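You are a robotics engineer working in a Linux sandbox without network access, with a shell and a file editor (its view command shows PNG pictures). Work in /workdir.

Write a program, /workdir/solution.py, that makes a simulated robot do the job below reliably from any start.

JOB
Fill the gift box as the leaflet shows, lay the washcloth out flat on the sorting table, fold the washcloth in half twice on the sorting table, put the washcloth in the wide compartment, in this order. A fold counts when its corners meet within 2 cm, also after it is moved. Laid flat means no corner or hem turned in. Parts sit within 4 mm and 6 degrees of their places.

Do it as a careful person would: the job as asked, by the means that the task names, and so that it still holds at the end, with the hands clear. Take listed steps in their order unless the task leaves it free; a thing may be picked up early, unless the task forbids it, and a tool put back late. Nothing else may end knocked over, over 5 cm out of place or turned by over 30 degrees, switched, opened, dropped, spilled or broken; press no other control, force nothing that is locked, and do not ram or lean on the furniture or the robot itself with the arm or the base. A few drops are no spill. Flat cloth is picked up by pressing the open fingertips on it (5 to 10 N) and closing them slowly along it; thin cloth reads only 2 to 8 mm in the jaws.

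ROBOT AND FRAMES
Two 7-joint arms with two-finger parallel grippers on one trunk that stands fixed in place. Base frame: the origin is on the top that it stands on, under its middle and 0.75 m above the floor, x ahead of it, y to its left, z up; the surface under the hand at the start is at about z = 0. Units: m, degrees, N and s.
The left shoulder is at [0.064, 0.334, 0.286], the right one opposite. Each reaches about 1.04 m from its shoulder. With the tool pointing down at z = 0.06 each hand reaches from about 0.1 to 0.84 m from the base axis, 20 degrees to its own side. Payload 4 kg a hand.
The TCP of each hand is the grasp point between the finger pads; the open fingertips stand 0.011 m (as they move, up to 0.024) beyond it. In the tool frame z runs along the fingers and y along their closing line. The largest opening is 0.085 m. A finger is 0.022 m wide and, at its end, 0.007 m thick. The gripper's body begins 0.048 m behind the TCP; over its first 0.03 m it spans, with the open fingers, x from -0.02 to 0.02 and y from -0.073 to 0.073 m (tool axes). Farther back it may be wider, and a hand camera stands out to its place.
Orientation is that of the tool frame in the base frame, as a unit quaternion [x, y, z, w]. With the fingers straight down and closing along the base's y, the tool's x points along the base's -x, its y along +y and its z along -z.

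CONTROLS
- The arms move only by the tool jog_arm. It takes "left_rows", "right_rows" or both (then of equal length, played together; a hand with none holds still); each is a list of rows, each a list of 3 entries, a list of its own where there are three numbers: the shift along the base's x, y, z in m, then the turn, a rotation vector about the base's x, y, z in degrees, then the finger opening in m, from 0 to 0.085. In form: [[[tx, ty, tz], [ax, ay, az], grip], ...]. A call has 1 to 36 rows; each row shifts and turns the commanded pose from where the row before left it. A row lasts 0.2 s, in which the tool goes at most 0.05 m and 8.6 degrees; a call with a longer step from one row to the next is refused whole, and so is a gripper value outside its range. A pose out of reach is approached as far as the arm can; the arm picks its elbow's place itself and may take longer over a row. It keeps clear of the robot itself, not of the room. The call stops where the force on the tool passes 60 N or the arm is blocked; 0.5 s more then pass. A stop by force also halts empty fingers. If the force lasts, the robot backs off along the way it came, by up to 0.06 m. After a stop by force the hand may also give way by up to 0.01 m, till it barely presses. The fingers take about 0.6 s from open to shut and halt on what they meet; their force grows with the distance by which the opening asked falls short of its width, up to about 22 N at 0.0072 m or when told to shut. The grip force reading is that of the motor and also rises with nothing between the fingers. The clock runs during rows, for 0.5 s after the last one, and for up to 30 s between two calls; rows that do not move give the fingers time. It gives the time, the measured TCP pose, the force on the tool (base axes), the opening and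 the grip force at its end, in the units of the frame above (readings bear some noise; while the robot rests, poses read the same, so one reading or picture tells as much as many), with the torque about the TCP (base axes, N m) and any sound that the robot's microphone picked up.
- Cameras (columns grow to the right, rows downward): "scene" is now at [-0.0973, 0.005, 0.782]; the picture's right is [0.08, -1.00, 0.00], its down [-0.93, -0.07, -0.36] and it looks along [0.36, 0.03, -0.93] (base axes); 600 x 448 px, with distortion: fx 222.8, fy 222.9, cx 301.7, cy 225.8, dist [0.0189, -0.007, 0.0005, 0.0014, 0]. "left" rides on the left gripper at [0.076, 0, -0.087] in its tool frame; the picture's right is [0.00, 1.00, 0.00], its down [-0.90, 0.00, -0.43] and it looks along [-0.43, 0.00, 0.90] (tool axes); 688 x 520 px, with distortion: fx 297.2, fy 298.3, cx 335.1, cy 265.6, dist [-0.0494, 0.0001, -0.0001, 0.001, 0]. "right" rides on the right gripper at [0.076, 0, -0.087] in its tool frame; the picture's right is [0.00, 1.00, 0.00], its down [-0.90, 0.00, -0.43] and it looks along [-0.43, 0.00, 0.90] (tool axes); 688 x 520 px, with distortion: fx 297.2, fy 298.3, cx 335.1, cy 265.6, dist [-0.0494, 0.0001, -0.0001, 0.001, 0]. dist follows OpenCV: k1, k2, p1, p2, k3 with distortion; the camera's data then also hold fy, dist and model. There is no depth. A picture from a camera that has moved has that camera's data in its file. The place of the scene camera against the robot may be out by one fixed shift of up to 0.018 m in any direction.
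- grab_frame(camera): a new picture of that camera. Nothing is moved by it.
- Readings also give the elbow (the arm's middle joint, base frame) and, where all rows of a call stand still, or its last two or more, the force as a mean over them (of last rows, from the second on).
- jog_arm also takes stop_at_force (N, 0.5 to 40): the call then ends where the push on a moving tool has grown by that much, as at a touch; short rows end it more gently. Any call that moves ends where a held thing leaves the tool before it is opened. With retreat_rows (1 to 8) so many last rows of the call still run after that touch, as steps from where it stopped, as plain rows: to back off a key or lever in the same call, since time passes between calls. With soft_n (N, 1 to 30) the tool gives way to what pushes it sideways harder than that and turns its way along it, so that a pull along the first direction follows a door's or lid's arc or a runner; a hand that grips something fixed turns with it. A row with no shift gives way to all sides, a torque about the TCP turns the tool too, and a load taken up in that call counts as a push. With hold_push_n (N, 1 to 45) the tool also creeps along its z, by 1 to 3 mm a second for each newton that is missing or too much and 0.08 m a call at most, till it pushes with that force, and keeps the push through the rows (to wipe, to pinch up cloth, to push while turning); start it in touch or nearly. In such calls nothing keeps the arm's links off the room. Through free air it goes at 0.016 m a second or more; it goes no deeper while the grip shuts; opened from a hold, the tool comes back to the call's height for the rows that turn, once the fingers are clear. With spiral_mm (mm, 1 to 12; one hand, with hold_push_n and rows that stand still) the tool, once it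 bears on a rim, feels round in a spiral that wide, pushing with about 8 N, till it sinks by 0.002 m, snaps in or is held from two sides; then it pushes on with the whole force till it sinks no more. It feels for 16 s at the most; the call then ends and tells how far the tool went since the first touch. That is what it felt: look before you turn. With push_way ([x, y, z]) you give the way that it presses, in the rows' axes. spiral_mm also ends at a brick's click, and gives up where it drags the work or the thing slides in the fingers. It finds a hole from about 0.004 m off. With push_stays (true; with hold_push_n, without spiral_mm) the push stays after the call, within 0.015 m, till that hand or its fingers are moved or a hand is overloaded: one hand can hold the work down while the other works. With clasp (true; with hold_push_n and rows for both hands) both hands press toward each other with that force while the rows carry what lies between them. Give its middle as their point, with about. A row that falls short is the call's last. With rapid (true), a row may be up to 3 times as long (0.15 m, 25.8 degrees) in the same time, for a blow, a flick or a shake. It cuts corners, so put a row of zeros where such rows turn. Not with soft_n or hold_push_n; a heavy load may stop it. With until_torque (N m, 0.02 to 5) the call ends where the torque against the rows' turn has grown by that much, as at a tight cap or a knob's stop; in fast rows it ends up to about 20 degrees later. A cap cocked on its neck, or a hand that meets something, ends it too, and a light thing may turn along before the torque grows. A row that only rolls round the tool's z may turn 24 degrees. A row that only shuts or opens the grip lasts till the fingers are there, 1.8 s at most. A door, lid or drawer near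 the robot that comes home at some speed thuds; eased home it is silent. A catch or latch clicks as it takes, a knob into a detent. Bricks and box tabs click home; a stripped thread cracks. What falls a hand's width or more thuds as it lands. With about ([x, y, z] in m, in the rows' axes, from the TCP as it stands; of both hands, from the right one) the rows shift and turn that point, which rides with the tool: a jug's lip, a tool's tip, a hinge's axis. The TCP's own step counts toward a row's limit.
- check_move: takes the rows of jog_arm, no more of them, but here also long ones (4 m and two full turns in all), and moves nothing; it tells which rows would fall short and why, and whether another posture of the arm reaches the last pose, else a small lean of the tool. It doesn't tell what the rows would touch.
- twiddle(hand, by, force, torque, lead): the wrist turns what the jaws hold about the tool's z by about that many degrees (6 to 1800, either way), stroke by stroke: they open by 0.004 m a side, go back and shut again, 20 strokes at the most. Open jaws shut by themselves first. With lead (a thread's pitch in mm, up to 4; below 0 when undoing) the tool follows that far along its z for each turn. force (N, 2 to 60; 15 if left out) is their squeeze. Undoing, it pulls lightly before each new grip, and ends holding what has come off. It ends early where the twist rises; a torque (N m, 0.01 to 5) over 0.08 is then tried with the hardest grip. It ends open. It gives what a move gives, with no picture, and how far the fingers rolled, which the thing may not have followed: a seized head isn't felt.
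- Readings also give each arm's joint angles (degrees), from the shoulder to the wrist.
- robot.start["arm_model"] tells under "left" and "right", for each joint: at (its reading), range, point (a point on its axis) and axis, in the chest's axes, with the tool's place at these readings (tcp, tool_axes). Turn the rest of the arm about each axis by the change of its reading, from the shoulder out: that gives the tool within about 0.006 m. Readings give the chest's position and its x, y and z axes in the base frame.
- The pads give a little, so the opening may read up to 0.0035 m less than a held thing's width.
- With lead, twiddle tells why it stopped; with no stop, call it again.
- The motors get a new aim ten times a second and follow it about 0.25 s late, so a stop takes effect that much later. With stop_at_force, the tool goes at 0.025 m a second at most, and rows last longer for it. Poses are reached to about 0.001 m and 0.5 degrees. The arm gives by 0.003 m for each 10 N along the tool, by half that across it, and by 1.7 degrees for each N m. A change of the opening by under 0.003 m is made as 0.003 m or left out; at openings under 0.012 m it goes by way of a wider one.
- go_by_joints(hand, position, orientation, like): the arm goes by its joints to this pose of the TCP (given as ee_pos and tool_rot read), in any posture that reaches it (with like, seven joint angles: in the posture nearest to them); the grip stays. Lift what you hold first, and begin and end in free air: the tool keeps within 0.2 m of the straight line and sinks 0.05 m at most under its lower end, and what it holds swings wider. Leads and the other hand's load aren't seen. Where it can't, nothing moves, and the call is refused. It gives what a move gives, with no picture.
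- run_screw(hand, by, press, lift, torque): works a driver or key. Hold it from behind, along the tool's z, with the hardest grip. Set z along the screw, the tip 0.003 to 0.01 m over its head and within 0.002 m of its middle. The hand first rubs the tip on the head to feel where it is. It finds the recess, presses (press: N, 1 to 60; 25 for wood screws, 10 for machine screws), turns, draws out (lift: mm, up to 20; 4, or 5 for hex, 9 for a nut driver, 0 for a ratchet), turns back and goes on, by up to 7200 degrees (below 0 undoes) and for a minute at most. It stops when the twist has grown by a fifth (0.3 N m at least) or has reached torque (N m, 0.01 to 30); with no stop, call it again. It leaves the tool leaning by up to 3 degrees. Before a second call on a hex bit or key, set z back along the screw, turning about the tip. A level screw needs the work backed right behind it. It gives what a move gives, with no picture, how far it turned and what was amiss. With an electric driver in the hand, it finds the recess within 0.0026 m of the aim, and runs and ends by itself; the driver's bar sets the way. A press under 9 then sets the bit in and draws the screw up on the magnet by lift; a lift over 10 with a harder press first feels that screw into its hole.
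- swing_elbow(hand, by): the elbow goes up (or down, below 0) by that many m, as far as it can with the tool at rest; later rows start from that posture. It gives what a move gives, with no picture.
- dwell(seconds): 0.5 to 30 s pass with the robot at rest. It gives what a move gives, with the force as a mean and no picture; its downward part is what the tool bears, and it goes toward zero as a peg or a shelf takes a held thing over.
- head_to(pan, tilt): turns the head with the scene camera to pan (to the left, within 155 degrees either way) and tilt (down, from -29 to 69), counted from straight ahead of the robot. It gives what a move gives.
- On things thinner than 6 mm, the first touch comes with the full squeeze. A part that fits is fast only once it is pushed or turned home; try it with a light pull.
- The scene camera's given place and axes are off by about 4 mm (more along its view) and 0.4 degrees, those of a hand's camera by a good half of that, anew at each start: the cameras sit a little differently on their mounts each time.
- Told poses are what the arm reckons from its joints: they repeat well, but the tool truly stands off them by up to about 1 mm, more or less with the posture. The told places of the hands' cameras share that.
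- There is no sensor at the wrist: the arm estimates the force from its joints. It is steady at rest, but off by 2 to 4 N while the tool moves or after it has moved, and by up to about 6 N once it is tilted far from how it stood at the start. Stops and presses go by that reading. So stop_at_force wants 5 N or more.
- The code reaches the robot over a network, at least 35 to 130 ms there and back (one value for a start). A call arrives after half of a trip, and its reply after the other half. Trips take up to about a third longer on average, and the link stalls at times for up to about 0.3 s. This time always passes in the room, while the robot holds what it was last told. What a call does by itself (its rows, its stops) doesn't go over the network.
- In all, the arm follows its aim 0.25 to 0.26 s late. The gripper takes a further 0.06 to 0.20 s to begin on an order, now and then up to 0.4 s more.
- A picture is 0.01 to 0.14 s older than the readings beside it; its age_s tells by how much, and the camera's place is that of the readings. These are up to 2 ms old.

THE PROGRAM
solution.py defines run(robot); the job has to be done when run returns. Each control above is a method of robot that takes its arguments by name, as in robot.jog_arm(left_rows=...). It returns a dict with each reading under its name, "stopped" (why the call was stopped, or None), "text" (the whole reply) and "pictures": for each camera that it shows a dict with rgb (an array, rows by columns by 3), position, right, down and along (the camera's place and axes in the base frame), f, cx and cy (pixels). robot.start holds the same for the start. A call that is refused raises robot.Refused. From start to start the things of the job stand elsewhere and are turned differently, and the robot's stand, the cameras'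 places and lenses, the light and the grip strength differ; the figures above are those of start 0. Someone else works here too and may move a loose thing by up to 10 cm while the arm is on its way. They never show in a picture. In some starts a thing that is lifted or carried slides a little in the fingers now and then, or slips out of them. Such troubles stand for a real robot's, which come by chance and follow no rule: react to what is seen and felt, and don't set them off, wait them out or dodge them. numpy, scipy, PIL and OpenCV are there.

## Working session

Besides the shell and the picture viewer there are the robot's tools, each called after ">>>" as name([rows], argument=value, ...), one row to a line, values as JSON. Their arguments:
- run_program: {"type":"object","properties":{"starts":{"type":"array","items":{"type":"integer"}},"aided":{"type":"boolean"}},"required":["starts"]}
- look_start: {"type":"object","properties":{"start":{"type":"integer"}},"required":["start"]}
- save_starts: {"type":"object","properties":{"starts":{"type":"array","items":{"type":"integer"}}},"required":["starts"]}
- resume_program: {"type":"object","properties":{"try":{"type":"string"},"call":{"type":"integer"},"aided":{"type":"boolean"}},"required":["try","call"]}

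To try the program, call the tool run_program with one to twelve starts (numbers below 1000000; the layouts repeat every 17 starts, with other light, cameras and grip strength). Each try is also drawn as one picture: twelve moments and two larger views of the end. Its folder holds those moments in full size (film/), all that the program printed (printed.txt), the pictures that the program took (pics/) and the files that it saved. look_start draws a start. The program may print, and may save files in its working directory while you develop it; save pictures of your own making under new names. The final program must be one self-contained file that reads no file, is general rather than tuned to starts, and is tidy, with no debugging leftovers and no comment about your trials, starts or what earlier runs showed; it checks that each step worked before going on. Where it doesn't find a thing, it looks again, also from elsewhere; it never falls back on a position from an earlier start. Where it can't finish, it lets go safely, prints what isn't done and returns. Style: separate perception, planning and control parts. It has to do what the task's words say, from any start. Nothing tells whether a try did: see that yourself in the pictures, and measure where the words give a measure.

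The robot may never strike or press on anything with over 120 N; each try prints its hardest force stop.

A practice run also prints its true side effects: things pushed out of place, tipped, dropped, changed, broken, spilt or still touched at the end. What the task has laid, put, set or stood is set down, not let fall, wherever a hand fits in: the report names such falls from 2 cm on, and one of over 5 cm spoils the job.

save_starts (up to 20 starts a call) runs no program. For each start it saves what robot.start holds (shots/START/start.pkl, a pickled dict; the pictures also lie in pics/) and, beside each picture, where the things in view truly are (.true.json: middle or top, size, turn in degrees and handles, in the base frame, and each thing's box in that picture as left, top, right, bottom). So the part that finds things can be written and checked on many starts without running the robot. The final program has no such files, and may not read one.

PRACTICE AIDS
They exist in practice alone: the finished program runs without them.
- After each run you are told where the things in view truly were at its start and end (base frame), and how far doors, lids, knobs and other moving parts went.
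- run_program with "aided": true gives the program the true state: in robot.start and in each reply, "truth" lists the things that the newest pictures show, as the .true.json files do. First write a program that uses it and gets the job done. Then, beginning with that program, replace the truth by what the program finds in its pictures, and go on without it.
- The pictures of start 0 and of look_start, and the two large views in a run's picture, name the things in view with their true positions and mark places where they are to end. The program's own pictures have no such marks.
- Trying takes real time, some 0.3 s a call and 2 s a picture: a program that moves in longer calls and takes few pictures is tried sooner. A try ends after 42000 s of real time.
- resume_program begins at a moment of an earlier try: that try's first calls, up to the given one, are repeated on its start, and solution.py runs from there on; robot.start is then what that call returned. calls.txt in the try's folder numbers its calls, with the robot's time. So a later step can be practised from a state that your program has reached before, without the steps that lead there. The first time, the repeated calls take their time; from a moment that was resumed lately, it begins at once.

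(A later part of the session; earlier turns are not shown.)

```bash
cd /workdir; cat runs/045_start108/log.txt; cat runs/045_start108/calls.txt | cut -c1-400; echo; sed -n 1,200p runs/045_start103/log.txt | cut -c1-260 | head -90
```

```text
[0]    jog left t 1.5 [0.441, 0.316, 0.348] goal [0.441, 0.316, 0.36] yaw 0/0 F [-1.9  0.8  0.7] op 0.0851 the left arm fell short
[0]    jog right t 1.5 [0.755, -0.084, 0.36] goal [0.755, -0.083, 0.36] yaw -0/-0 F [ 0.8 -0.7  0.4] op 0.0851 the left arm fell short
[0]      ['left hand out of reach, approached as far as the arm can: row 3 (row 3: joint 6 at its end (1 is at the shoulder); short by 0.012 m and 0.0 degrees)']
[0] FAILED the left arm fell short
[0] end 1.5
1 1.5 s jog_arm

[5] box [0.529, -0.065, 0.0] -45.54070522865547 1.0 [-0.00130194 -0.00037847  0.00161543 -0.00113041 -0.00044764  0.00703703]
[8] [['pink', 'yellow', 'green'], ['purple', 'orange', 'blue']]
[8] long strip t 34.6
[9]   rough [-19.3, 100.9, 0.0] y1.4 t0/0.0@45 16
[10]   fine None 16
[11]   rough [-2.5, 1.8, 0.0] y0.5 t0/0.0@45 28
[12]   fine [-0.5, 1.4, 0.0] y0.5 t0/0.0@45 27
[12]   grasp long strip Grasp(along=0.0, depth=0.024, lean=0, width=0.003) yaws 134 134 room 0.0120 0.0163
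[12]   gripped 0.0028 [ 1.   1.3 -1.8]
[13]   lifted [-0.8, -0.0, 0.2] y0.3 t0/0.1@89 op 0.0028
[14]   box (array([0.4, 0.1, 0. ]), '0.03', 70)
[14]   above [-0.8, 0.4, -0.3] y0.4 t0/0.1@149 op 0.0028
[14]    trim [-0.9 -0.  -0.2] 0.39 -> [ 0.3 -0.4  0.1] -0.23
[14]   seat 0.0003 0 0 [ 0.9 -1.1 -0.3] False
[14]    end off [-0.4  0.2  0.3] 0.12
[15]   down [-0.7, 1.0, -0.3] y0.4 t0/0.3@-84 op 0.0028
[16]   placed [-1.1, 1.3, -0.0] y0.5 t0/0.0@45
[16] short strip t 71.1
[17]   rough [1.6, -1.2, 0.0] y0.6 t0/0.0@45 17
[18]   fine [0.6, 0.1, 0.0] y0.5 t0/0.0@45 20
[18]   grasp short strip Grasp(along=0.026, depth=0.015232678788814622, lean=-4, width=0.003) yaws 134 44 room 0.0120 0.0130
[18]   gripped 0.0028 [-1.2 -0.9 -0.3]
[19]   lifted [0.5, 0.4, 0.6] y0.4 t0/0.0@89 op 0.0028
[20]   box (array([ 0.3, -0.7,  0. ]), '-0.10', 63)
[20]   above [-0.6, -0.7, 0.6] y0.4 t0/0.2@197 op 0.0028
[20]    trim [-0.1 -0.3  0.3] 0.08 -> [-0.1 -0.4  0.2] 0.08
[20]   seat 0.0011 0 0 [-1.3  0.1 -0.8] False
[20]    end off [-0.5  0.1  1.1] -0.08
[21]   down [0.2, -0.7, -0.3] y-0.3 t0/0.4@95 op 0.0028
[22]   placed [-0.3, -0.8, -0.0] y-0.4 t0/0.0@45
[22] short strip t 99.3
[23]   rough [-0.2, 0.3, 0.0] y0.6 t0/0.0@45 20
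[24]   fine [-1.0, 0.9, 0.0] y0.7 t0/0.0@45 20
[24]   grasp short strip Grasp(along=-0.026, depth=0.016, lean=0, width=0.003) yaws 134 44 room 0.0120 0.0130
[24]   gripped 0.0028 [ 0.8 -1.   0.2]
[25]   lifted [0.4, 0.5, 0.1] y-0.4 t0/0.2@89 op 0.0028
[25]    jog right t 118.2 [0.707, -0.053, 0.141] goal [0.558, -0.179, 0.142] yaw 86/44 F [ 1.3  0.9 -0.7] op 0.0 stopped in row 7 (right hand): the held thing left the tool; the commanded pose is now the measured one
[25] RETRY short strip: stopped in row 7 (right hand): the held thing left the tool; the commanded pose is now the measured one
[26]    truth [([0.245, -0.462, 0.03], -136.0, 0, [0.01, 0.05]), ([0.486, -0.512, 0.026], -76.0, 0, [0.006, 0.046])]
[27]   rough None 7
[28]   rough None 6
[29]   rough None 6
[30]   rough [-15.5, 8.2, -2.0] y0.6 t0/0.0@45 11
[31]   fine None 12
[31] RETRY short strip: the short strip is not in sight
[32]    truth [([0.245, -0.462, 0.03], -136.0, 0, [0.01, 0.05]), ([0.486, -0.512, 0.026], -76.0, 0, [0.006, 0.046])]
[32] SKIP
[32] pink jar t 143.6
[33]   lid ('[-1.5, 1.1, -1.9] y0.0 t0/2.9@-111', 30)
[34]   lid ('[-1.4, -0.1, 0.4] y0.0 t0/2.1@-125', 56)
[34]   grasp pink jar Grasp(along=0.0, depth=0.01446909588943928, lean=-8, width=0.037) yaws 269 269 room 0.0120 0.0081
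[35]   gripped 0.0376 [ 1.6 -1.  -0.5]
[36]   lifted [-0.2, 0.7, -0.1] y0.0 t0/0.2@136 op 0.0376
[37]   box (array([-2.6, -0.4,  0. ]), '0.03', 86)
[37]   above [-0.1, 0.1, -0.9] y0.0 t0/0.4@-110 op 0.0376
[37]    trim [-0.3  0.3  0.1] 0.40 -> [-0.7  0.5 -0.8] -0.09
[37]   seat 0.0005 0 0 [ 0.5  0.6 -0.3] True
[37]    end off [ 0.5 -0.4  0.5] 0.09
[38]   down [-0.7, 0.1, -0.0] y0.0 t0/0.3@-97 op 0.0376
[39]   placed [-0.3, -0.2, 0.5] y0.0 t0/0.0@45
[39] yellow jar t 171.3
[40]   lid ('[0.5, 2.9, 0.6] y0.0 t0/5.2@33', 26)
[41]   lid None
[43]   lid ('[-0.4, 0.2, 4.2] y0.0 t0/2.6@6', 27)
[44]   lid ('[-2.0, -1.6, -0.5] y0.0 t0/4.1@-114', 42)
[44]   grasp yellow jar Grasp(along=0.0, depth=0.016, lean=0, width=0.037) yaws 44 44 room 0.0120 0.0066
[45]   gripped 0.038 [-0.3 -0.8 -0.4]
[46]   lifted [-0.4, -0.2, 1.3] y0.0 t0/0.2@179 op 0.0380
[47]   box (array([ 1.7, -0.9,  0. ]), '-0.03', 77)
[47]   above [-0.7, -0.2, 0.6] y0.0 t0/0.2@179 op 0.0380
[47]    trim [0. 0. 0.] 0.00 -> [0.1 0.2 0.4] 0.00
[47]   seat -0.0003 0 0 [ 0.1  0.8 -2.9] False
[47]    end off [-0.4 -1.  -0.3] 0.12
[48]   down [-0.3, 0.0, 0.8] y0.0 t0/0.3@-37 op 0.0380
[49]   placed [-0.9, -0.8, 0.5] y0.0 t0/0.0@45
[49] green jar t 210.3
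[50]   lid ('[-0.6, 2.5, 3.9] y0.0 t0/9.5@75', 24)
[51]   lid ('[-1.1, -1.4, 1.1] y0.0 t0/4.6@-100', 45)
[51]   grasp green jar Grasp(along=0.0, depth=0.016, lean=0, width=0.037) yaws 314 314 room 0.0120 0.0057
[52]   gripped 0.0372 [ 1.1 -1.2 -1.3]
[53]   lifted [-1.2, 0.2, -0.7] y0.0 t0/0.1@-91 op 0.0372
[54]   box (array([-1.6,  1.3,  0. ]), '0.08', 80)
[54]   above [-1.5, 0.3, -0.4] y0.0 t0/0.1@55 op 0.0372
[54]    trim [-0.  -0.5 -0. ] 0.01 -> [-0.2 -0.5  0.1] 0.01
[54]   seat 0.0008 0 0 [-2.1 -0.2  3. ] False
[54]    end off [-0.1 -0.5  0.8] -0.01
[55]   down [-1.1, 0.5, -0.3] y0.0 t0/0.2@38 op 0.0372
[56]   placed [-1.2, -0.1, 0.5] y0.0 t0/0.0@45
[56] purple jar t 236.4
[57]   lid ('[-1.9, 1.4, -1.6] y0.0 t0/2.5@-117', 31)
```

```bash
cd /workdir; grep -h -B3 -A3 RETRY runs/045_start106/log.txt runs/045_start110/log.txt runs/045_start112/log.txt | cut -c1-260; echo; grep -h "placed" runs/045_*/log.txt | cut -c1-100 | awk '{$1="";print}' | column -c 200
```

```text
[37]   lid ('[0.0, -1.1, -0.5] y0.0 t0/2.8@-52', 54)
[37]   grasp yellow jar Grasp(along=0.0, depth=0.01446909588943928, lean=-8, width=0.037) yaws 270 270 room 0.0120 0.0081
[38]   gripped 0.0 [1.2 0.1 0.5]
[38] RETRY yellow jar: it is not in the fingers
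[39]    truth [([0.381, -0.641, 0.04], -56.0, 0, [0.006, 0.073])]
[41]   lid ('[-0.9, -3.2, 4.8] y0.0 t0/3.4@-70', 29)
[42]   lid ('[-2.3, 1.4, -0.2] y0.0 t0/2.5@130', 54)
--
[56]   grasp purple jar Grasp(along=0.0, depth=0.01296798908601301, lean=-16, width=0.037) yaws 270 270 room 0.0120 0.0057
[57]   gripped 0.0377 [1.1 0.3 0.3]
[57]    jog right t 272.7 [0.616, -0.255, 0.169] goal [0.616, -0.255, 0.169] yaw 270/270 F [ 0.2 -0.2 -0.8] op 0.0 stopped in row 4 (right hand): the held thing left the tool; the commanded pose is now the measured one
[57] RETRY purple jar: stopped in row 4 (right hand): the held thing left the tool; the commanded pose is now the measured one
[58]    truth [([0.261, -0.616, 0.04], -39.0, 0, [0.006, 0.073])]
[60]   lid ('[-1.2, 0.3, -1.0] y0.0 t0/4.1@-118', 29)
[61]   lid ('[-0.9, -0.0, 1.4] y0.0 t0/1.5@215', 51)
--
[12]   grasp long strip Grasp(along=0.0, depth=0.024, lean=0, width=0.003) yaws 135 135 room 0.0120 0.0163
[12]   gripped 0.0026 [0.3 1.4 1.3]
[12]    jog right t 61.1 [0.74, 0.059, 0.134] goal [0.741, 0.061, 0.134] yaw 135/135 F [-0.4  1.3 -1. ] op 0.0 stopped in row 4 (right hand): the held thing left the tool; the commanded pose is now the measured one
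[12] RETRY long strip: stopped in row 4 (right hand): the held thing left the tool; the commanded pose is now the measured one
[13]    truth [([0.566, -0.481, 0.028], -45.0, 0, [0.008, 0.048])]
[14]   rough [-22.7, 98.4, 0.0] y0.3 t0/0.0@45 15
[15]   fine None 15
--
[50]   lid ('[-0.4, -0.2, 0.7] y0.0 t0/1.5@-96', 57)
[50]   grasp purple jar Grasp(along=0.0, depth=0.013712971401004647, lean=-12, width=0.037) yaws 15 15 room 0.0120 0.0090
[51]   gripped 0.0 [-0.4  0.2  0.4]
[51] RETRY purple jar: it is not in the fingers
[52]    truth [([0.403, -0.577, 0.04], -106.0, 0, [0.006, 0.073])]
[54]   lid ('[-0.3, -0.2, 2.1] y0.0 t0/2.1@93', 26)
[55]   lid ('[-0.6, -0.5, 0.3] y0.0 t0/1.5@-121', 56)
bash: column: command not found
```

```bash
cd /workdir; for d in runs/045_*; do echo "== $d $(tail -1 $d/log.txt)"; grep -h "placed" $d/log.txt | sed 's/.*placed //; s/ t[0-9.]*\/.*//' | tr '\n' ';'; echo; done; grep -h "  seat" runs/045_*/log.txt | awk '{print $3,$4,$5}' | sort | awk '$1>0.002 || $2!=0 || $3!=0'; grep -h -E "above|down" runs/045_*/log.txt | awk -F'[][,]' '{a=$4<0?-$4:$4;b=$5<0?-$5:$5;c=$6<0?-$6:$6; if(a>2||b>2||c>2) print}'
```

```text
== runs/045_start103 [82] end 330.8
[-1.1, 1.3, -0.0] y0.5;[-0.3, -0.8, -0.0] y-0.4;[-0.3, -0.2, 0.5] y0.0;[-0.9, -0.8, 0.5] y0.0;[-1.2, -0.1, 0.5] y0.0;[-0.4, -0.5, 0.5] y0.0;[2.3, 0.3, -0.5] y0.0;[1.9, -0.4, -0.5] y0.0;
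== runs/045_start104 [69] end 289.3
[-0.4, 0.6, -0.0] y0.3;[1.1, -0.7, -0.0] y0.4;[0.1, -0.6, -0.0] y0.4;[0.6, 0.9, 0.5] y0.0;[2.0, 0.1, 0.5] y0.0;[2.6, -1.0, 0.5] y0.0;[0.8, -0.1, 0.5] y0.0;[-0.0, -0.0, -0.5] y0.0;[1.4, -0.0, -0.5] y0.0;
== runs/045_start105 [70] end 306.7
[0.1, 0.3, -0.0] y-0.0;[-0.3, 0.2, -0.0] y-0.0;[0.4, 0.8, -0.0] y-0.0;[-0.8, 0.4, 0.5] y0.0;[0.3, -2.0, 0.5] y0.0;[1.0, -2.0, 0.5] y0.0;[0.6, -0.1, 0.5] y0.0;[-0.3, 0.1, -0.5] y0.0;[1.8, -0.3, -0.5] y0.0;
== runs/045_start106 [80] end 366.5
[-0.3, 0.4, -0.0] y0.1;[-0.4, 0.8, -0.0] y0.1;[-0.7, 0.2, -0.0] y0.1;[0.2, 0.8, 0.5] y0.0;[-0.4, -0.5, 0.5] y0.0;[-0.5, -0.0, 0.5] y0.0;[-0.4, -1.0, 0.5] y0.0;[0.6, -0.3, -0.5] y0.0;[0.9, -0.1, -0.5] y0.0;
== runs/045_start107 [69] end 317.2
[0.7, 0.2, -0.0] y0.1;[-1.0, -1.2, -0.0] y0.3;[-0.2, -0.6, -0.0] y0.4;[0.4, 0.2, 0.5] y0.0;[0.5, 0.1, 0.5] y0.0;[0.7, -0.8, 0.5] y0.0;[0.7, 1.0, 0.5] y0.0;[-1.1, 0.3, -0.5] y0.0;[2.0, -0.1, -0.5] y0.0;
== runs/045_start108 [0] end 1.5

== runs/045_start109 [72] end 299.2
[0.2, 0.9, -0.0] y0.1;[0.1, -0.8, -0.0] y0.3;[0.0, -0.9, -0.0] y0.3;[-0.7, 0.1, 0.5] y0.0;[-1.5, -0.3, 0.5] y0.0;[0.7, -0.6, 0.5] y0.0;[-0.2, 0.5, 0.5] y0.0;[-0.2, 0.8, -0.5] y0.0;[2.9, 0.4, -0.5] y0.0;
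== runs/045_start110 [75] end 339.4
[-0.3, -0.0, -0.0] y0.1;[-1.0, -0.3, -0.0] y0.1;[-0.2, 0.8, -0.0] y0.1;[-0.7, -0.8, 0.5] y0.0;[-0.4, -0.6, 0.5] y0.0;[-0.3, -1.5, 0.5] y0.0;[-0.2, -0.1, 0.5] y0.0;[-1.1, -0.3, -0.5] y0.0;[1.6, -0.8, -0.5] y0.0;
== runs/045_start111 [69] end 292.3
[1.8, 0.5, -0.0] y-0.3;[0.7, 0.4, -0.0] y0.3;[0.9, 0.3, -0.0] y0.5;[-0.0, 0.5, 0.5] y0.0;[3.2, 1.3, 0.5] y0.0;[1.7, 0.4, 0.5] y0.0;[0.9, -0.2, 0.5] y0.0;[1.5, 0.9, -0.5] y0.0;[2.1, -0.0, -0.5] y0.0;
== runs/045_start112 [74] end 337.4
[-0.4, 0.4, -0.0] y-0.1;[-1.0, 0.6, -0.0] y0.0;[-1.0, 0.8, -0.0] y0.1;[-0.0, 0.9, 0.5] y0.0;[-0.5, -0.8, 0.5] y0.0;[0.5, -0.5, 0.5] y0.0;[-0.1, 0.4, 0.5] y0.0;[-0.5, -0.2, -0.5] y0.0;[-1.8, 0.6, -0.5] y0.0;
0.0025 0 0
[39]   above [3.3, 0.1, -0.8] y0.0 t6/0.1@-56 op 0.0384
[40]   down [2.7, 1.3, -1.0] y0.0 t4/0.1@8 op 0.0379
```

```bash
cd /workdir; cat src/h_cloth_seen.py src/k_cloth_plan.py
```

```text
# ======================================================================================
# Perception: the washcloth
# ======================================================================================

PINK = 0.26


@dataclass
class Corner:
    """A convex corner of the cloth's outline."""
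    point: np.ndarray
    inward: float
    angle: float
    blunt: float
    index: int

    @property
    def flaw(self):
        """0 for a crisp right angle, 1 and more for what is unlike the corner of a hem."""
        return max(abs(self.angle - 88) / 20, self.blunt / 0.006)


class Outline:
    """The cloth's rim on the table: evenly spaced points, anticlockwise."""

    SPACING = 0.002

    def __init__(self, points, seen):
        lengths = np.r_[0, np.cumsum(np.linalg.norm(np.diff(points, axis=0), axis=1))]
        along = np.arange(0, lengths[-1], self.SPACING)
        self.points = np.column_stack([np.interp(along, lengths, points[:, k]) for k in range(3)])
        self.seen = np.interp(along, lengths, seen.astype(float)) > 0.99
        moments = cv2.moments(self.points[:, :2].astype(np.float32) * 1000)
        self.area = moments["m00"] / 1e6
        self.centre = np.array([moments["m10"], moments["m01"], 0]) / moments["m00"] / 1000

    @property
    def whole(self):
        return self.seen.mean() > 0.97

    def stretch(self, index, start, end):
        """Indices of the points from `start` to `end` metres along the rim from `index`."""
        steps = np.arange(round(start / self.SPACING), round(end / self.SPACING) + 1)
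        return (index + steps) % len(self.points)

    def line(self, index, start, end):
        """Middle and direction of the rim over a stretch."""
        points = self.points[self.stretch(index, start, end)]
        way = np.linalg.svd(points - points.mean(0))[2][0]
        return points.mean(0), way * np.sign(way @ (points[-1] - points[0]))

    @cached_property
    def corners(self):
        reach = round(0.016 / self.SPACING)
        back = self.points - np.roll(self.points, reach, 0)
        ahead = np.roll(self.points, -reach, 0) - self.points
        turn = np.degrees(np.arctan2(np.cross(back, ahead)[:, 2], (back * ahead).sum(1)))
        peaks = (turn > 35) & (turn == ndimage.maximum_filter1d(turn, 2 * reach + 1, mode="wrap"))
        found = []
        for index in np.flatnonzero(peaks):
            if not self.seen[self.stretch(index, -0.012, 0.012)].all():
                continue
            (a, into), (b, out) = self.line(index, -0.03, -0.005), self.line(index, 0.005, 0.03)
            angle = 180 - wrap(bearing(out) - bearing(into)) % 360
            if not 15 < angle < 150:
                continue
            apex = a + into * np.cross(b - a, out)[2] / np.cross(into, out)[2]
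            inward = out - into
            near = self.points[self.stretch(index, -0.012, 0.012)]
            blunt = max(0.0, ((near - apex) @ unit(bearing(inward))).min())
            point = apex + unit(bearing(inward)) * max(0.0, blunt - 0.0015)
            found.append(Corner(point, bearing(inward), angle, blunt, int(index)))
        return found

    def corner_near(self, point, within):
        near = [corner for corner in self.corners if span(corner.point, point) < within]
        return min(near, key=lambda corner: span(corner.point, point), default=None)

    def rectangle(self):
        """Frame and sides of the tightest rectangle around the rim."""
        centre, sides, yaw = cv2.minAreaRect(self.points[:, :2].astype(np.float32) * 1000)
        return Frame(at_height(centre, 0) / 1000, yaw), np.array(sides) / 1000


def find_cloth(view, room, z=0.004, on_hand=True):
    """Outline of the largest pink patch on the table outside the box, or None."""
    bright = cv2.blur(view.rgb.max(2), (3, 3)) > 0.22 * np.median(view.rgb)
    free = view.past_fingers if on_hand else np.ones_like(bright)
    pink = (view.magenta > PINK) & (view.log_rgb[..., 0] > view.log_rgb[..., 2] - 0.05)
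    mask = cv2.morphologyEx((pink & bright & free).astype(np.uint8), cv2.MORPH_OPEN, np.ones((2, 2)))
    mask = np.roll(mask, (-1, -1), (0, 1)) | mask & pink
    open_view = cv2.erode((free & bright).astype(np.uint8), np.ones((7, 7)), borderValue=0)
    best = None
    for contour in cv2.findContours(mask, cv2.RETR_EXTERNAL, cv2.CHAIN_APPROX_NONE)[0]:
        pixels = contour[::-1 if cv2.contourArea(contour, True) > 0 else 1, 0]
        if cv2.contourArea(contour) < 150 or (view.rays(pixels)[:, 2] > -0.2).any():
            continue
        smooth = ndimage.gaussian_filter1d(pixels.astype(float), 1.0, axis=0, mode="wrap")
        outline = Outline(view.on_level(smooth, z), open_view[pixels[:, 1], pixels[:, 0]] > 0)
        if (outline.area > 0.0012 and not room.over_box(outline.centre)
                and (best is None or outline.area > best.area)):
            best = outline
    return best


def flat_corners(outline):
    """The four corners, anticlockwise, if the outline is that of the whole cloth lying flat."""
    corners = sorted((corner for corner in outline.corners if corner.flaw < 1.3),
                     key=lambda corner: -span(corner.point, outline.centre))[:4]
    corners.sort(key=lambda corner: corner.index)
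    if len(corners) < 4 or outline.area < 0.93 * CLOTH_SIDE ** 2:
        return None
    sides = [span(a.point, b.point) for a, b in zip(corners, corners[1:] + corners[:1])]
    return corners if min(sides) > CLOTH_SIDE - 0.018 else None


def cloth_frame(outline, near_yaw):
    """Frame and sides of the rectangle around the cloth, with its u near `near_yaw`."""
    frame, sides = outline.rectangle()
    yaw = near_yaw + wrap(frame.yaw - near_yaw, 90)
    return Frame(frame.origin, yaw), sides if abs(wrap(yaw - frame.yaw, 180)) < 45 else sides[::-1]


def open_side(outline, near_yaw):
    """Frame along the side of a folded cloth that faces the robot, from the middle of that side."""
    frame, sides = cloth_frame(outline, near_yaw)
    ends = [outline.corner_near(frame.to_base([*(sides * [side, -1] / 2), 0]), 0.035)
            for side in (-1, 1)]
    if None in ends:
        raise Failed("the folded cloth has no square corners")
    return Frame(at_height((ends[0].point + ends[1].point) / 2, 0),
                 bearing(ends[1].point - ends[0].point))


def free_hems(outline):
    """Pairs of crisp corners, in anticlockwise order, with a whole straight hem between them."""
    crisp = [corner for corner in outline.corners if corner.flaw < 1]
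    pairs = []
    for a, b in zip(crisp, crisp[1:] + crisp[:1]):
        length = span(a.point, b.point)
        along_rim = (b.index - a.index) % len(outline.points) * outline.SPACING
        if abs(length - CLOTH_SIDE) < 0.025 and along_rim < 1.12 * length:
            pairs.append((a, b))
    return pairs


# ======================================================================================
# Planning: the washcloth
# ======================================================================================

# The cloth is worked on between the camera mast and the post of the right arm.
LANE = at_height(SHOULDER["right"] * 0.45, 0)
HEM_IN_HAND = CLOTH_SIDE - 0.021


@dataclass
class Pinch:
    """One finger pins the cloth inside its rim and the other sweeps the rim against it."""
    point: np.ndarray
    inward: float
    yaw: float
    lean: np.ndarray
    depth: float = 0.028
    opening: float = 0.038
    height: float = 0.022

    def pose(self, opening, z=0.0):
        pose = Pose.from_tip(at_height(self.point + unit(self.inward) * self.depth, z),
                             self.yaw, self.lean, opening)
        across = pose.rot[:, 1] * np.sign(pose.rot[:, 1] @ unit(self.inward))
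        return pose.shifted(-across * opening / 2)


def plan_pinch(room, hand, point, inward, suits=None, lean=0.0, swings=(0, 15, -15), **size):
    """The best pinch of the rim at `point` that is clear and that `suits` what follows."""
    options = sorted(itertools.product(swings, (0, -4, 3), (0, 5, -5, 10, -10, 15, -15)),
                     key=lambda o: abs(o[0]) / 3 + abs(o[1]) + abs(o[2]))
    for swing, more, aside in options:
        way = inward + swing
        for side in (90, -90):
            pinch = Pinch(point, way, way + side,
                          unit(way) * (lean + more) + unit(way + 90) * aside, **size)
            pinch.yaw = wound(hand, pinch.pose(0.0)).yaw
            poses = [pinch.pose(pinch.opening, 0.003), pinch.pose(0.0, 0.003)]
            if (all(in_reach(hand, pose) for pose in poses + [poses[0].raised(0.07)])
                    and room.clearance(*poses) > 0.002 and (suits is None or suits(pinch))):
                return pinch
    return None


def plan_lane(room):
    """The longest free strip of table through the lane: its far end and its bearing."""
    best = None
    for way in range(-24, 13, 3):
        along = np.arange(0.1, 0.31, 0.005)
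        free = room.distance(LANE + along[:, None] * unit(way) + UP * 0.01) > 0.055
        length = along[np.argmin(np.r_[free[:-1], False])]
        if best is None or length - 0.0005 * abs(way + 6) > best[0]:
            best = length - 0.0005 * abs(way + 6), LANE + unit(way) * length, way
    return best[1:]


def plan_way(room, hand, marks, lean=(0, 0, 0)):
    """Poses through `marks`, pairs of a place for the fingertips and a yaw, leant as needed."""
    poses = []
    for tip, yaw in marks:
        pose = plan_pose(room, hand, tip, yaw, poses[-1].lean * 0.7 if poses else lean, margin=0.01)
        if pose is None:
            raise Failed("no room to carry the cloth")
        poses.append(pose)
    return poses


def plan_trail(room, lane):
    """The left hand hangs the cloth over the far end of the lane and trails it to the near end."""
    far, way = lane
    marks = [(0.0, 0.385), (0.01, 0.35), (0.12, 0.25), (0.18, 0.195), (0.24, 0.14), (0.33, 0.035)]
    return plan_way(room, "left", [(far - unit(way) * along + UP * z, way + 90 - 60 * along)
                                   for along, z in marks])


def plan_drape(room, spread, right_yaw):
    """Hung by two opposite corners, the cloth is draped so that a third lands in the open."""
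    shared = [(0.03, 0.25), (0.06, 0.235), (0.055, 0.205), (-0.02, 0.135)]
    left = [spread.at(-0.12, v, z) for v, z in shared + [(-0.11, 0.04)]]
    right = [spread.at(0.15, v, z) for v, z in shared] + [spread.at(0.115, -0.04, 0.045)]
    return {"left": plan_way(room, "left", [(tip, spread.yaw + 90) for tip in left]),
            "right": plan_way(room, "right", [(tip, right_yaw) for tip in right])}


def plan_nudge(room):
    """Poses that ease the leaflet back where it leaves too little table for the cloth, or None."""
    u, v, _ = room.leaflet.to_local(SHOULDER["right"])
    by = min(0.038, v + POST_RADIUS + CLOTH_SIDE + 0.052)
    if by < 0.008:
        return None
    z = 0.03
    touch = z * LEAFLET_RIDGE / LEAFLET_HEIGHT - 0.011
    return [wound("left", Pose.from_tip(room.leaflet.at(u, touch + push, z), room.leaflet.yaw + 90))
            for push in (-0.015, by)]


def plan_spread(room):
    """Where the flat cloth has most room. The frame's v points from the robot to the leaflet."""
    side = np.linspace(-1, 1, 11)
    rim = np.concatenate([np.column_stack(pair) for one in (np.ones(11), -np.ones(11))
                          for pair in ((side, one), (one, side))]) * CLOTH_SIDE / 2
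    rim = np.column_stack([rim, np.full(len(rim), 0.003)])
    u, v = np.meshgrid(np.arange(-0.08, 0.081, 0.008), np.arange(-0.03, 0.031, 0.002))
    shifts = np.column_stack([u.ravel(), v.ravel(), np.zeros(u.size)])
    best = None
    for turn in range(-12, 13, 3):
        post = Frame(at_height(SHOULDER["right"], 0), room.leaflet.yaw + turn)
        centres = post.to_base(shifts + [-0.05, POST_RADIUS + CLOTH_SIDE / 2 + 0.02, 0])
        points = centres[:, None] + rim @ post.axes
        far_corners = room.to_leaflet(points[:, [0, 10]]).min(1) - 0.008
        mast = np.linalg.norm(points[..., :2], axis=-1).min(1) - POST_RADIUS
        hand = room.to_robot(centres + [0.11, -CLOTH_SIDE / 2, 0.2] @ post.axes, 0.03)
        tight = np.minimum.reduce([room.distance(points).min(1), far_corners, hand])
        score = (np.minimum(tight, 0.02) + 0.15 * np.minimum(mast, 0.05)
                 + 0.1 * np.minimum(room.to_box(points).min(1), 0.04) - 0.0001 * abs(turn))
        if best is None or score.max() > best[0]:
            best = score.max(), Frame(centres[score.argmax()], post.yaw)
    return best[1]


SIDE = {"left": -1, "right": 1}


def square_yaw(hand, pinch, hem, spread):
    """Yaw at which the hem that leaves a pinch toward `hem` runs untwisted to the other hand."""
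    wanted = spread.yaw + 90 + 90 * SIDE[hand]
    pad_end = pinch.inward + math.copysign(90, wrap(hem - pinch.inward))
    return pinch.yaw + wrap(wanted - hem) + wrap(hem - pad_end)


def plan_hem_pinch(room, hand, corner, far_end, spread, either_way=True):
    """A pinch of `corner` that lets the hem toward `far_end` be laid; with its square yaw."""
    hem = bearing(far_end - corner.point)
    wanted = (0, 180) if hand == "left" and either_way else (180,)

    def suits(pinch):
        return any(abs(square_yaw(hand, pinch, hem, spread) - spread.yaw - turn) < 1
                   for turn in wanted)

    pinch = plan_pinch(room, hand, corner.point, corner.inward, suits)
    return pinch and (pinch, square_yaw(hand, pinch, hem, spread))


def plan_set_down(room, hand, tip, square, turn, lean):
    """Pose that sets a held corner down, turned from the `square` yaw by as much of `turn` as fits."""
    for most in (15, 40):
        for share in (1.0, 0.6, 1.4, 1.8, 0.2):
            pose = plan_pose(room, hand, tip, square + turn * share, lean, (0.0, 0.018), 0.003, most)
            if pose is not None:
                return pose
    raise Failed("no room to set the cloth down")


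def plan_stretch(spread, squares, width):
    """Poses in which the hands hold one hem `width` long, with the cloth hanging free."""
    return {hand: Pose.from_tip(spread.at(SIDE[hand] * width / 2 + 0.015, 0.05, 0.29),
                                squares[hand] - 20 * SIDE[hand], unit(spread.yaw - 90) * 5)
            for hand in HANDS}


def plan_lay(room, spread, squares, width):
    """Paths on which both hands hang the cloth by one hem and lay it down on `spread`."""
    hanging = CLOTH_SIDE - 0.02
    marks = [(0.09, 0.04), (0.0, 0.03), (0.0, 0.012), (0.045, -0.03), (0.09, -0.073),
             (0.135, -0.118), (0.18, -0.163), (0.215, -0.2)]
    paths = {}
    for hand, side in SIDE.items():
        def tip(along, z):
            return spread.at(side * width / 2, along - CLOTH_SIDE / 2, z)
        end = plan_set_down(room, hand, tip(hanging + 0.003, 0.008), squares[hand], -45 * side,
                            np.zeros(3))
        yaws = np.interp([along for along, _ in marks], (0.1, hanging),
                         (squares[hand] - 20 * side, end.yaw))
        paths[hand] = plan_way(room, hand, [(tip(along, hanging + above), yaw)
                                            for (along, above), yaw in zip(marks, yaws)]) + [end]
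    return paths


FOLD_ARC = [(0.115, 0.125), (0.055, 0.072), (0.012, 0.03), (0.0, 0.0)]


def plan_fold_over(room, hand, target, back, yaws):
    """Poses that carry a held edge down to `target`, coming from the bearing `back`."""
    marks = [(target + unit(back) * along + UP * above, np.interp(along, (0.02, 0.16), yaws[::-1]))
             for along, above in FOLD_ARC]
    return plan_way(room, hand, marks)


FOLDED_WIDTH = CLOTH_SIDE / 2 + 0.005


def end_pinch(strip, aside=0.045, lean=10.0):
    """The pinch for the second fold; `strip` has its origin in the middle of the open side."""
    inward = strip.yaw + 180
    return Pinch(strip.at(CLOTH_SIDE / 2, aside), inward, strip.yaw + 90, unit(inward) * lean)


def plan_strip(room, spread):
    """Where the cloth should lie after its first fold, so that the hand gets at its far end."""
    best, half = None, CLOTH_SIDE / 2
    rim = [(u, v, 0.01) for u in np.linspace(-half, half, 7) for v in (0, 0.04, 0.09, FOLDED_WIDTH)]
    for u, v in itertools.product(np.arange(-0.06, 0.021, 0.005), np.arange(-0.04, 0.011, 0.005)):
        strip = Frame(spread.at(u, v), spread.yaw)
        pinch = end_pinch(strip)
        set_down = Pose.from_tip(strip.at(0.014 - half, 0.02, 0.016), strip.yaw + 135, grip=0.025)
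        rooms = [room.distance(strip.to_base(rim)).min() - 0.008,
                 room.clearance(pinch.pose(pinch.opening, 0.003)), room.clearance(set_down) + 0.01]
        score = min(*rooms, 0.02) + 0.2 * np.minimum(rooms, 0.03).sum() - 0.02 * abs(u)
        if best is None or score > best[0]:
            best = score, strip, rooms
    print("  strip", ab(best[1].origin), np.round(best[2], 3)) #DBG
    return best[1]


def pad_pinch(pad, sides):
    """The pinch that takes all four layers, at the open edge that faces away from the box."""
    return Pinch(pad.at(0.002 - sides[0] / 2, -0.015), pad.yaw, pad.yaw + 90, unit(pad.yaw) * 20,
                 depth=0.035, opening=0.05, height=0.05)


def plan_stow(room, pad, pinch):
    """Poses that lift the pad by one edge, hang it into the wide compartment and lay it down."""
    box, half, hanging = room.box, FOLDED_WIDTH / 2, FOLDED_WIDTH - pinch.depth + 0.012
    aside = pad.to_local(pinch.point)[1]
    start, end = pinch.pose(0.0).tip, pinch.depth - half - 0.004
    yaw = pinch.yaw + box.yaw - pad.yaw
    marks = [(start + unit(pad.yaw) * along + UP * z, pinch.yaw)
             for along, z in ((0.005, 0.045), (0.03, 0.11), (0.08, hanging + BOX_RIM + 0.025))]
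    marks += [(box.at(u, WIDE_MIDDLE + aside, z), yaw) for u, z in (
        (0.05, hanging + BOX_RIM + 0.025), (0.05, hanging + BOX_FLOOR + 0.01),
        (end + 0.06, 0.105), (end + 0.018, 0.07), (end, 0.035))]
    poses = []
    for tip, yaw in marks:
        lean = pinch.lean if tip[2] < 0.08 else unit(box.yaw) * 10
        pose = plan_pose(room, "left", tip, yaw, lean, margin=-1)
        if pose is None:
            raise Failed("the compartment is out of reach")
        poses.append(pose)
    return poses
```

```bash
cd /workdir; cat src/p_cloth_job.py dev/run_flat.py
```

```text
# ======================================================================================
# The job: the washcloth
# ======================================================================================

class ClothWork(Worker):

    HELD = 0.0013

    def holds(self, hand):
        return self.arms.grip[hand] == 0 and self.arms.opening(hand) > self.HELD

    def check_held(self, *hands):
        if not all(self.holds(hand) for hand in hands):
            raise Failed("the cloth slipped out of the fingers")

    def survey(self, hand, target, height=0.38, z=0.004, yaws=(45, 225, 135, 90, 180, 270)):
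        """The cloth's whole outline, looked for at `target` first and then elsewhere."""
        for attempt in range(4):
            pose = plan_view(self.room, hand, at_height(target, 0), height, yaws)
            outline = find_cloth(self.look_from(hand, pose), self.room, z)
            log_outline(self.arms, hand, outline) #DBG
            if outline is not None and (outline.whole or attempt > 1):
                return outline
            if outline is None:
                outline = find_cloth(self.arms.look("scene"), self.room, on_hand=False)
            if outline is not None:
                target = outline.centre
            height, yaws = height + 0.03, yaws[1:] + yaws[:1]
        raise Failed("the washcloth is not in sight")

    def pinch(self, hand, pinch, corner=True):
        """Take the rim; a last look from close above corrects the aim at a corner."""
        arms = self.arms
        above = pinch.pose(pinch.opening, pinch.height + 0.053)
        outline = find_cloth(self.look_from(hand, above), self.room)
        log_outline(self.arms, hand, outline) #DBG
        if outline is None or min(span(p, pinch.point) for p in outline.points) > 0.02:
            raise Failed("the cloth is no longer where it was seen")
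        seen = outline.corner_near(pinch.point, 0.015) if corner else None
        if seen is not None:
            pinch = replace(pinch, point=seen.point)
        arms.go(hand, pinch.pose(pinch.opening, pinch.height))
        if not arms.probe({hand: pinch.pose(pinch.opening, -0.008)}):
            raise Failed("the fingers did not meet the table")
        z = arms.pose(hand).tip[2] #DBG
        openings = [*np.linspace(pinch.opening, 0.38 * pinch.opening, 4), 0.0, 0.0]
        arms.press(hand, [pinch.pose(opening) for opening in openings], force=8.0)
        print("  pinched", hand, "z %.4f" % z, "op", arms.opening(hand), "gf", arms.reading[hand + "_grip_force"], "lean", np.round(pinch.lean), true_gap(arms.pose(hand).tip)) #DBG
        self.check_held(hand)
        return pinch

    def let_go(self, *hands, opening=0.025):
        """Open the hands where they are and lift them off."""
        poses = {hand: self.arms.pose(hand).opened(opening) for hand in hands}
        self.arms.move({hand: [pose, pose, pose.raised(max(0.0, 0.1 - pose.p[2]))]
                        for hand, pose in poses.items()})

    def give_up_hold(self):
        """Lower what the hands still hold onto the table, as far as they can, and let go."""
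        paths = {}
        for hand in filter(self.holds, HANDS):
            pose = self.arms.pose(hand)
            tip = self.spread.at(SIDE[hand] * 0.085, 0.03, 0.04)
            low = plan_pose(self.room, hand, tip, pose.yaw, grips=(0.025,))
            if low is not None and pose.p[2] > 0.08:
                low = low.opened(0.0)
                paths[hand] = [low.raised(pose.p[2] - low.p[2]), low]
        with suppress(Stopped):
            if paths:
                self.arms.move(paths, step=0.03)
        for hand in HANDS:
            with suppress(Stopped):
                self.let_go(hand)

    def first_pinch(self, outline, tried):
        """A pinch for the left hand at the most corner-like place of a crumpled cloth."""
        def promise(corner):
            return (min(corner.flaw, 2.5) - 15 * span(corner.point, outline.centre)
                    + 3 * sum(span(corner.point, point) < 0.02 for point in tried))

        places = [(corner.point, corner.inward) for corner in sorted(outline.corners, key=promise)]
        for index in range(0, len(outline.points), 15):
            middle, way = outline.line(index, -0.015, 0.015)
            places.append((middle, bearing(way) + 90))
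        for point, inward in places:
            pinch = plan_pinch(self.room, "left", point, inward, lambda pinch: 0 < pinch.yaw < 200)
            if pinch and self.arms.can_follow({"left": [pinch.pose(pinch.opening, 0.1),
                                                        pinch.pose(pinch.opening)]}):
                tried.append(point)
                return pinch
        raise Failed("the cloth lies where no hand gets at it")

    def outline_at(self, hand, target, height, yaws):
        pose = plan_view(self.room, hand, at_height(target, 0), height, yaws)
        outline = find_cloth(self.look_from(hand, pose), self.room)
        log_outline(self.arms, hand, outline) #DBG
        if outline is None or not outline.corners:
            raise Failed("no corner of the cloth is in sight")
        return outline

    def trail(self, pinch):
        """Hang the cloth from the left hand and draw it out; returns the corner at its far end."""
        arms, way = self.arms, self.lane[1]
        self.park("right")
        self.pinch("left", pinch)
        poses = plan_trail(self.room, self.lane)
        start = arms.pose("left")
        lift = start.blend(poses[0], 0.4)
        arms.go("left", start.raised(0.04), lift.raised(0.3 - lift.p[2]), poses[0], step=0.035)
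        arms.wait(0.6)
        arms.go("left", *poses[1:], step=0.03)
        self.check_held("left")
        held = arms.pose("left").tip
        outline = self.outline_at("right", held + unit(way) * 0.28, 0.25, [way + 90, way + 270])
        end = max(outline.corners, key=lambda corner: span(corner.point, held) - 0.01 * corner.flaw)
        print(" trail length %.3f" % span(end.point, held), "held", true_gap(held), "end", true_gap(end.point), "flaw %.1f" % end.flaw) #DBG
        return end

    def take_diagonal(self, pinch):
        """End with two opposite corners in the hands: what hangs lowest is always a corner."""
        for attempt in range(4):
            end = self.trail(pinch)
            length = span(end.point, self.arms.pose("left").tip)
            pinch = plan_pinch(self.room, "right", end.point, end.inward,
                               lambda pinch: pinch.yaw < 200)
            if pinch and end.flaw < 2 and length > (0.28 if attempt else 0.315):
                return self.pinch("right", pinch)
            self.let_go("left")
            pinch = plan_pinch(self.room, "left", end.point, end.inward,
                               lambda pinch: 0 < pinch.yaw < 200)
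            if pinch is None:
                break
        raise Failed("no two opposite corners came free")

    def draw_out_hem(self, pinch):
        """Get both ends of a hem into the hands; returns the yaws that may leave it untwisted."""
        arms, spread = self.arms, self.spread
        pinch = self.take_diagonal(pinch)
        right_yaw = pinch.yaw + wrap(spread.yaw + 180 - pinch.inward)
        paths = plan_drape(self.room, spread, max(right_yaw, 65))
        self.lift({hand: paths[hand][:2] for hand in HANDS})
        arms.move({hand: paths[hand][2:] for hand in HANDS}, step=0.025)
        self.let_go("right")
        self.check_held("left")
        held = arms.pose("left").tip
        outline = self.outline_at("right", spread.at(0.015, 0.05), 0.22, [spread.yaw + 180])
        for corner in sorted(outline.corners, key=lambda corner: 0.015 * corner.flaw
                             - spread.to_local(corner.point)[1]):
            length = span(corner.point, held)
            print("   apex", ab(corner.point), "len %.3f ang %.0f flaw %.1f" % (length, corner.angle, corner.flaw), true_gap(corner.point)) #DBG
            if corner.flaw < 2 and 0.16 < length < CLOTH_SIDE and spread.to_local(corner.point)[1] > 0:
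                plan = plan_hem_pinch(self.room, "right", corner, held, spread)
                if plan:
                    self.pinch("right", plan[0])
                    return {"left": [spread.yaw + 180, spread.yaw], "right": [plan[1]]}
        raise Failed("no side corner landed in the open")

    def take_free_hem(self, outline):
        """Take both ends of a hem that lies open on the leaflet's side, if there is one."""
        for right, left in free_hems(outline):
            if abs(wrap(bearing(right.point - left.point) - self.spread.yaw)) > 50:
                continue
            plans = {"left": plan_hem_pinch(self.room, "left", left, right.point, self.spread),
                     "right": plan_hem_pinch(self.room, "right", right, left.point, self.spread)}
            if all(plans.values()):
                for hand, (pinch, _) in plans.items():
                    self.pinch(hand, pinch)
                return {hand: [square] for hand, (_, square) in plans.items()}
        return None

    def lift(self, paths):
        """Raise the cloth in both hands onto `paths` without pulling it taut on the way."""
        ways = {}
        for hand, path in paths.items():
            part_way = self.arms.pose(hand).blend(path[0], 0.3)
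            ways[hand] = [part_way.raised(0.15 - part_way.p[2])] + path
        self.arms.move(ways, step=0.03)
        self.check_held(*HANDS)

    def feel_hem(self, choices):
        """The yaws at which the hem is longest, as a twist shortens it, and its length."""
        arms, slack, felt = self.arms, HEM_IN_HAND - 0.04, []
        for yaws in itertools.product(choices["left"], choices["right"]):
            squares = dict(zip(HANDS, yaws))
            paths = {hand: [pose] for hand, pose in plan_stretch(self.spread, squares, slack).items()}
            if felt:
                arms.move(paths)
            else:
                self.lift(paths)
            arms.probe(plan_stretch(self.spread, squares, HEM_IN_HAND + 0.04), force=6.0)
            self.check_held(*HANDS)
            felt.append((arms.tips_apart(), squares))
            print(" felt %.4f" % felt[-1][0], squares, bool(arms.reading["stopped"])) #DBG
            arms.move({hand: [pose] for hand, pose in plan_stretch(self.spread, squares, slack).items()})
        length, squares = max(felt, key=lambda pair: pair[0])
        if abs(length - HEM_IN_HAND) > 0.03:
            raise Failed("the hands do not hold the ends of one hem")
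        arms.move({hand: [pose] for hand, pose in plan_stretch(self.spread, squares, slack).items()})
        return squares, length

    def lay_flat(self, choices):
        squares, length = self.feel_hem(choices)
        paths = plan_lay(self.room, self.spread, squares, min(length - 0.008, HEM_IN_HAND))
        self.arms.move({hand: paths[hand][:2] for hand in HANDS}, step=0.025)
        self.arms.wait(0.6)
        self.arms.move({hand: paths[hand][2:] for hand in HANDS}, step=0.022)
        self.check_held(*HANDS)
        self.let_go(*HANDS)

    def make_room(self):
        poses = plan_nudge(self.room)
        if poses:
            self.travel("left", poses[0])
            self.arms.go("left", poses[1], poses[1].blend(poses[0], 0.4).raised(0.03), step=0.012)
            self.find_leaflet()
        self.lane, self.spread = plan_lane(self.room), plan_spread(self.room)
        self.strip = plan_strip(self.room, self.spread)
        print("lane", ab(self.lane[0]), self.lane[1], "spread", ab(self.spread.origin), self.spread.yaw + 45) #DBG

    def flatten(self):
        tried = []
        for _ in range(10):
            try:
                self.park("right")
                outline = self.survey("left", self.spread.origin)
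                corners = flat_corners(outline)
                print("survey t", self.arms.reading["t"], "area %.2f" % (outline.area / CLOTH_SIDE ** 2), "flat", corners is not None, true_cloth()) #DBG
                if corners:
                    return outline
                self.lay_flat(self.take_free_hem(outline)
                              or self.draw_out_hem(self.first_pinch(outline, tried)))
            except Failed as trouble:
                print("Flattening starts over:", trouble)
                self.give_up_hold()
        raise Failed("the washcloth did not come to lie flat")

    def lower_corner(self, hand, expected):
        """The corner on the table near `expected`, seen by a hand that holds the cloth up."""
        for camera in (hand, OTHER[hand]):
            outline = find_cloth(self.arms.look(camera), self.room)
            log_outline(self.arms, camera, outline) #DBG
            near = [corner for corner in outline.corners if corner.flaw < 2
                    and span(corner.point, expected) < 0.06] if outline else []
            if near:
                corner = min(near, key=lambda corner: span(corner.point, expected))
                print("   lower", hand, ab(corner.point), "expected", ab(expected), "flaw %.1f" % corner.flaw, true_gap(corner.point)) #DBG
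                return corner
        raise Failed("the corner to fold onto is not in sight")

    def fold_first(self, outline, inset=(0.014, 0.021), z=0.016, ahead=-0.010):
        """Both hands take the far hem, draw the cloth away from the robot and fold it toward it."""
        arms, room, strip, half = self.arms, self.room, self.strip, CLOTH_SIDE / 2
        cloth, _ = cloth_frame(outline, self.spread.yaw)
        far = {hand: outline.corner_near(cloth.at(side * half, half), 0.04)
               for hand, side in SIDE.items()}
        plans = {hand: plan_hem_pinch(room, hand, far[hand], far[OTHER[hand]].point, cloth, False)
                 for hand in HANDS}
        if not all(plans.values()):
            raise Failed("the far corners are out of reach")
        for hand, (pinch, _) in plans.items():
            self.pinch(hand, pinch)
        width, hem = HEM_IN_HAND - 0.008, strip.to_local(cloth.at(0, half))[1]
        squares = {hand: square + strip.yaw - cloth.yaw for hand, (_, square) in plans.items()}
        arms.move({hand: plan_way(room, hand, [
            (cloth.at(side * (width - 0.008) / 2, half - 0.017, 0.03), plans[hand][1] - 35 * side),
            (strip.at(side * (width - 0.004) / 2, hem - 0.012, 0.055), squares[hand] - 25 * side),
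            (strip.at(side * width / 2, 0.172, 0.14), squares[hand] + 15 * side)])
            for hand, side in SIDE.items()}, step=0.02)
        self.check_held(*HANDS)
        lower = {hand: self.lower_corner(hand, strip.at(side * half, 0)).point
                 for hand, side in SIDE.items()}
        hem = Frame(at_height((lower["left"] + lower["right"]) / 2, 0),
                    bearing(lower["right"] - lower["left"]))
        arms.move({hand: plan_fold_over(room, hand, hem.at(side * (half - inset[0]) + ahead, inset[1], z),
                                        hem.yaw + 90, (hem.yaw + 180 + 15 * side,
                                                       hem.yaw + 180 + 45 * side))
                   for hand, side in SIDE.items()}, step=0.02)
        self.check_held(*HANDS)
        print("  tips", [ab(arms.pose(h).tip) for h in HANDS]) #DBG
        self.let_go(*HANDS)

    def fold_second(self, outline, lean=10.0, inset=0.041, z=0.026, aside=0.045):
        """The left hand takes the end near the box, draws the cloth on and folds it back."""
        arms, room, half = self.arms, self.room, CLOTH_SIDE / 2
        strip = open_side(outline, self.strip.yaw)
        pinch = self.pinch("left", end_pinch(strip, aside, lean), corner=False)
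        arms.go("left", *plan_way(room, "left", [
            (strip.at(half - 0.025, aside, 0.05), pinch.yaw),
            (strip.at(half + 0.015, aside, 0.135), pinch.yaw)], pinch.lean), step=0.02)
        self.check_held("left")
        lower = self.lower_corner("left", strip.at(-0.04, 0))
        edge = Frame(at_height(lower.point, 0), lower.inward - 45)
        print("  edge yaw", edge.yaw, strip.yaw) #DBG
        arms.go("left", *plan_fold_over(room, "left", edge.at(inset, aside, z), edge.yaw,
                                        (pinch.yaw, edge.yaw + 90)), step=0.02)
        self.check_held("left")
        print("  tip", ab(arms.pose("left").tip)) #DBG
        self.let_go("left", opening=0.03)

    def check_fold(self, target, z, most):
        """The folded cloth's outline. Corners that miss each other make it longer or wider."""
        self.park("right")
        outline = self.survey("left", target, 0.26, z)
        _, sides = cloth_frame(outline, self.strip.yaw)
        print("  FOLD rect", np.round(sides, 4), "area %.4f" % outline.area, fold_report()) #DBG
        if (sides > most).any():
            raise Failed("the corners do not meet")
        return outline

    def stow(self, outline):
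        arms = self.arms
        pad, sides = cloth_frame(outline, self.strip.yaw)
        pinch = self.pinch("left", pad_pinch(pad, sides), corner=False)
        poses = plan_stow(self.room, pad, pinch)
        arms.go("left", *poses[:3], step=0.02)
        self.check_held("left")
        print("  up", arms.opening("left")) #DBG
        arms.go("left", *poses[3:5], step=0.025)
        arms.go("left", *poses[5:], step=0.015)
        self.let_go("left", opening=0.04)
        self.look_at("left", self.room.box.at(0, WIDE_MIDDLE), 0.25, (45, 135, 225))
        print("  STOWED", fold_report(), np.round(self.room.box.to_local(true_corners()), 3).tolist()) #DBG

    def pack(self):
        self.make_room()
        for _ in range(3):
            outline = self.flatten()
            try:
                self.fold_first(outline)
                self.fold_second(self.check_fold(self.strip.at(0, 0.065), 0.012, (0.295, 0.155)))
                return self.stow(self.check_fold(self.strip.at(0.05, 0.065), 0.02, (0.165, 0.165)))
            except Failed as trouble:
                print("Folding starts over:", trouble)
                self.give_up_hold()
        raise Failed("the washcloth is not folded and packed")




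def run(robot):
    arms = Arms(robot); room = true_room(robot); w = ClothWork(arms, room)
    try:
        arms.go('left', arms.pose('left').raised(0.36 - arms.pose('left').p[2]))
        w.make_room()
        w.flatten()
    except Failed as e:
        print('FAILED', e)
```

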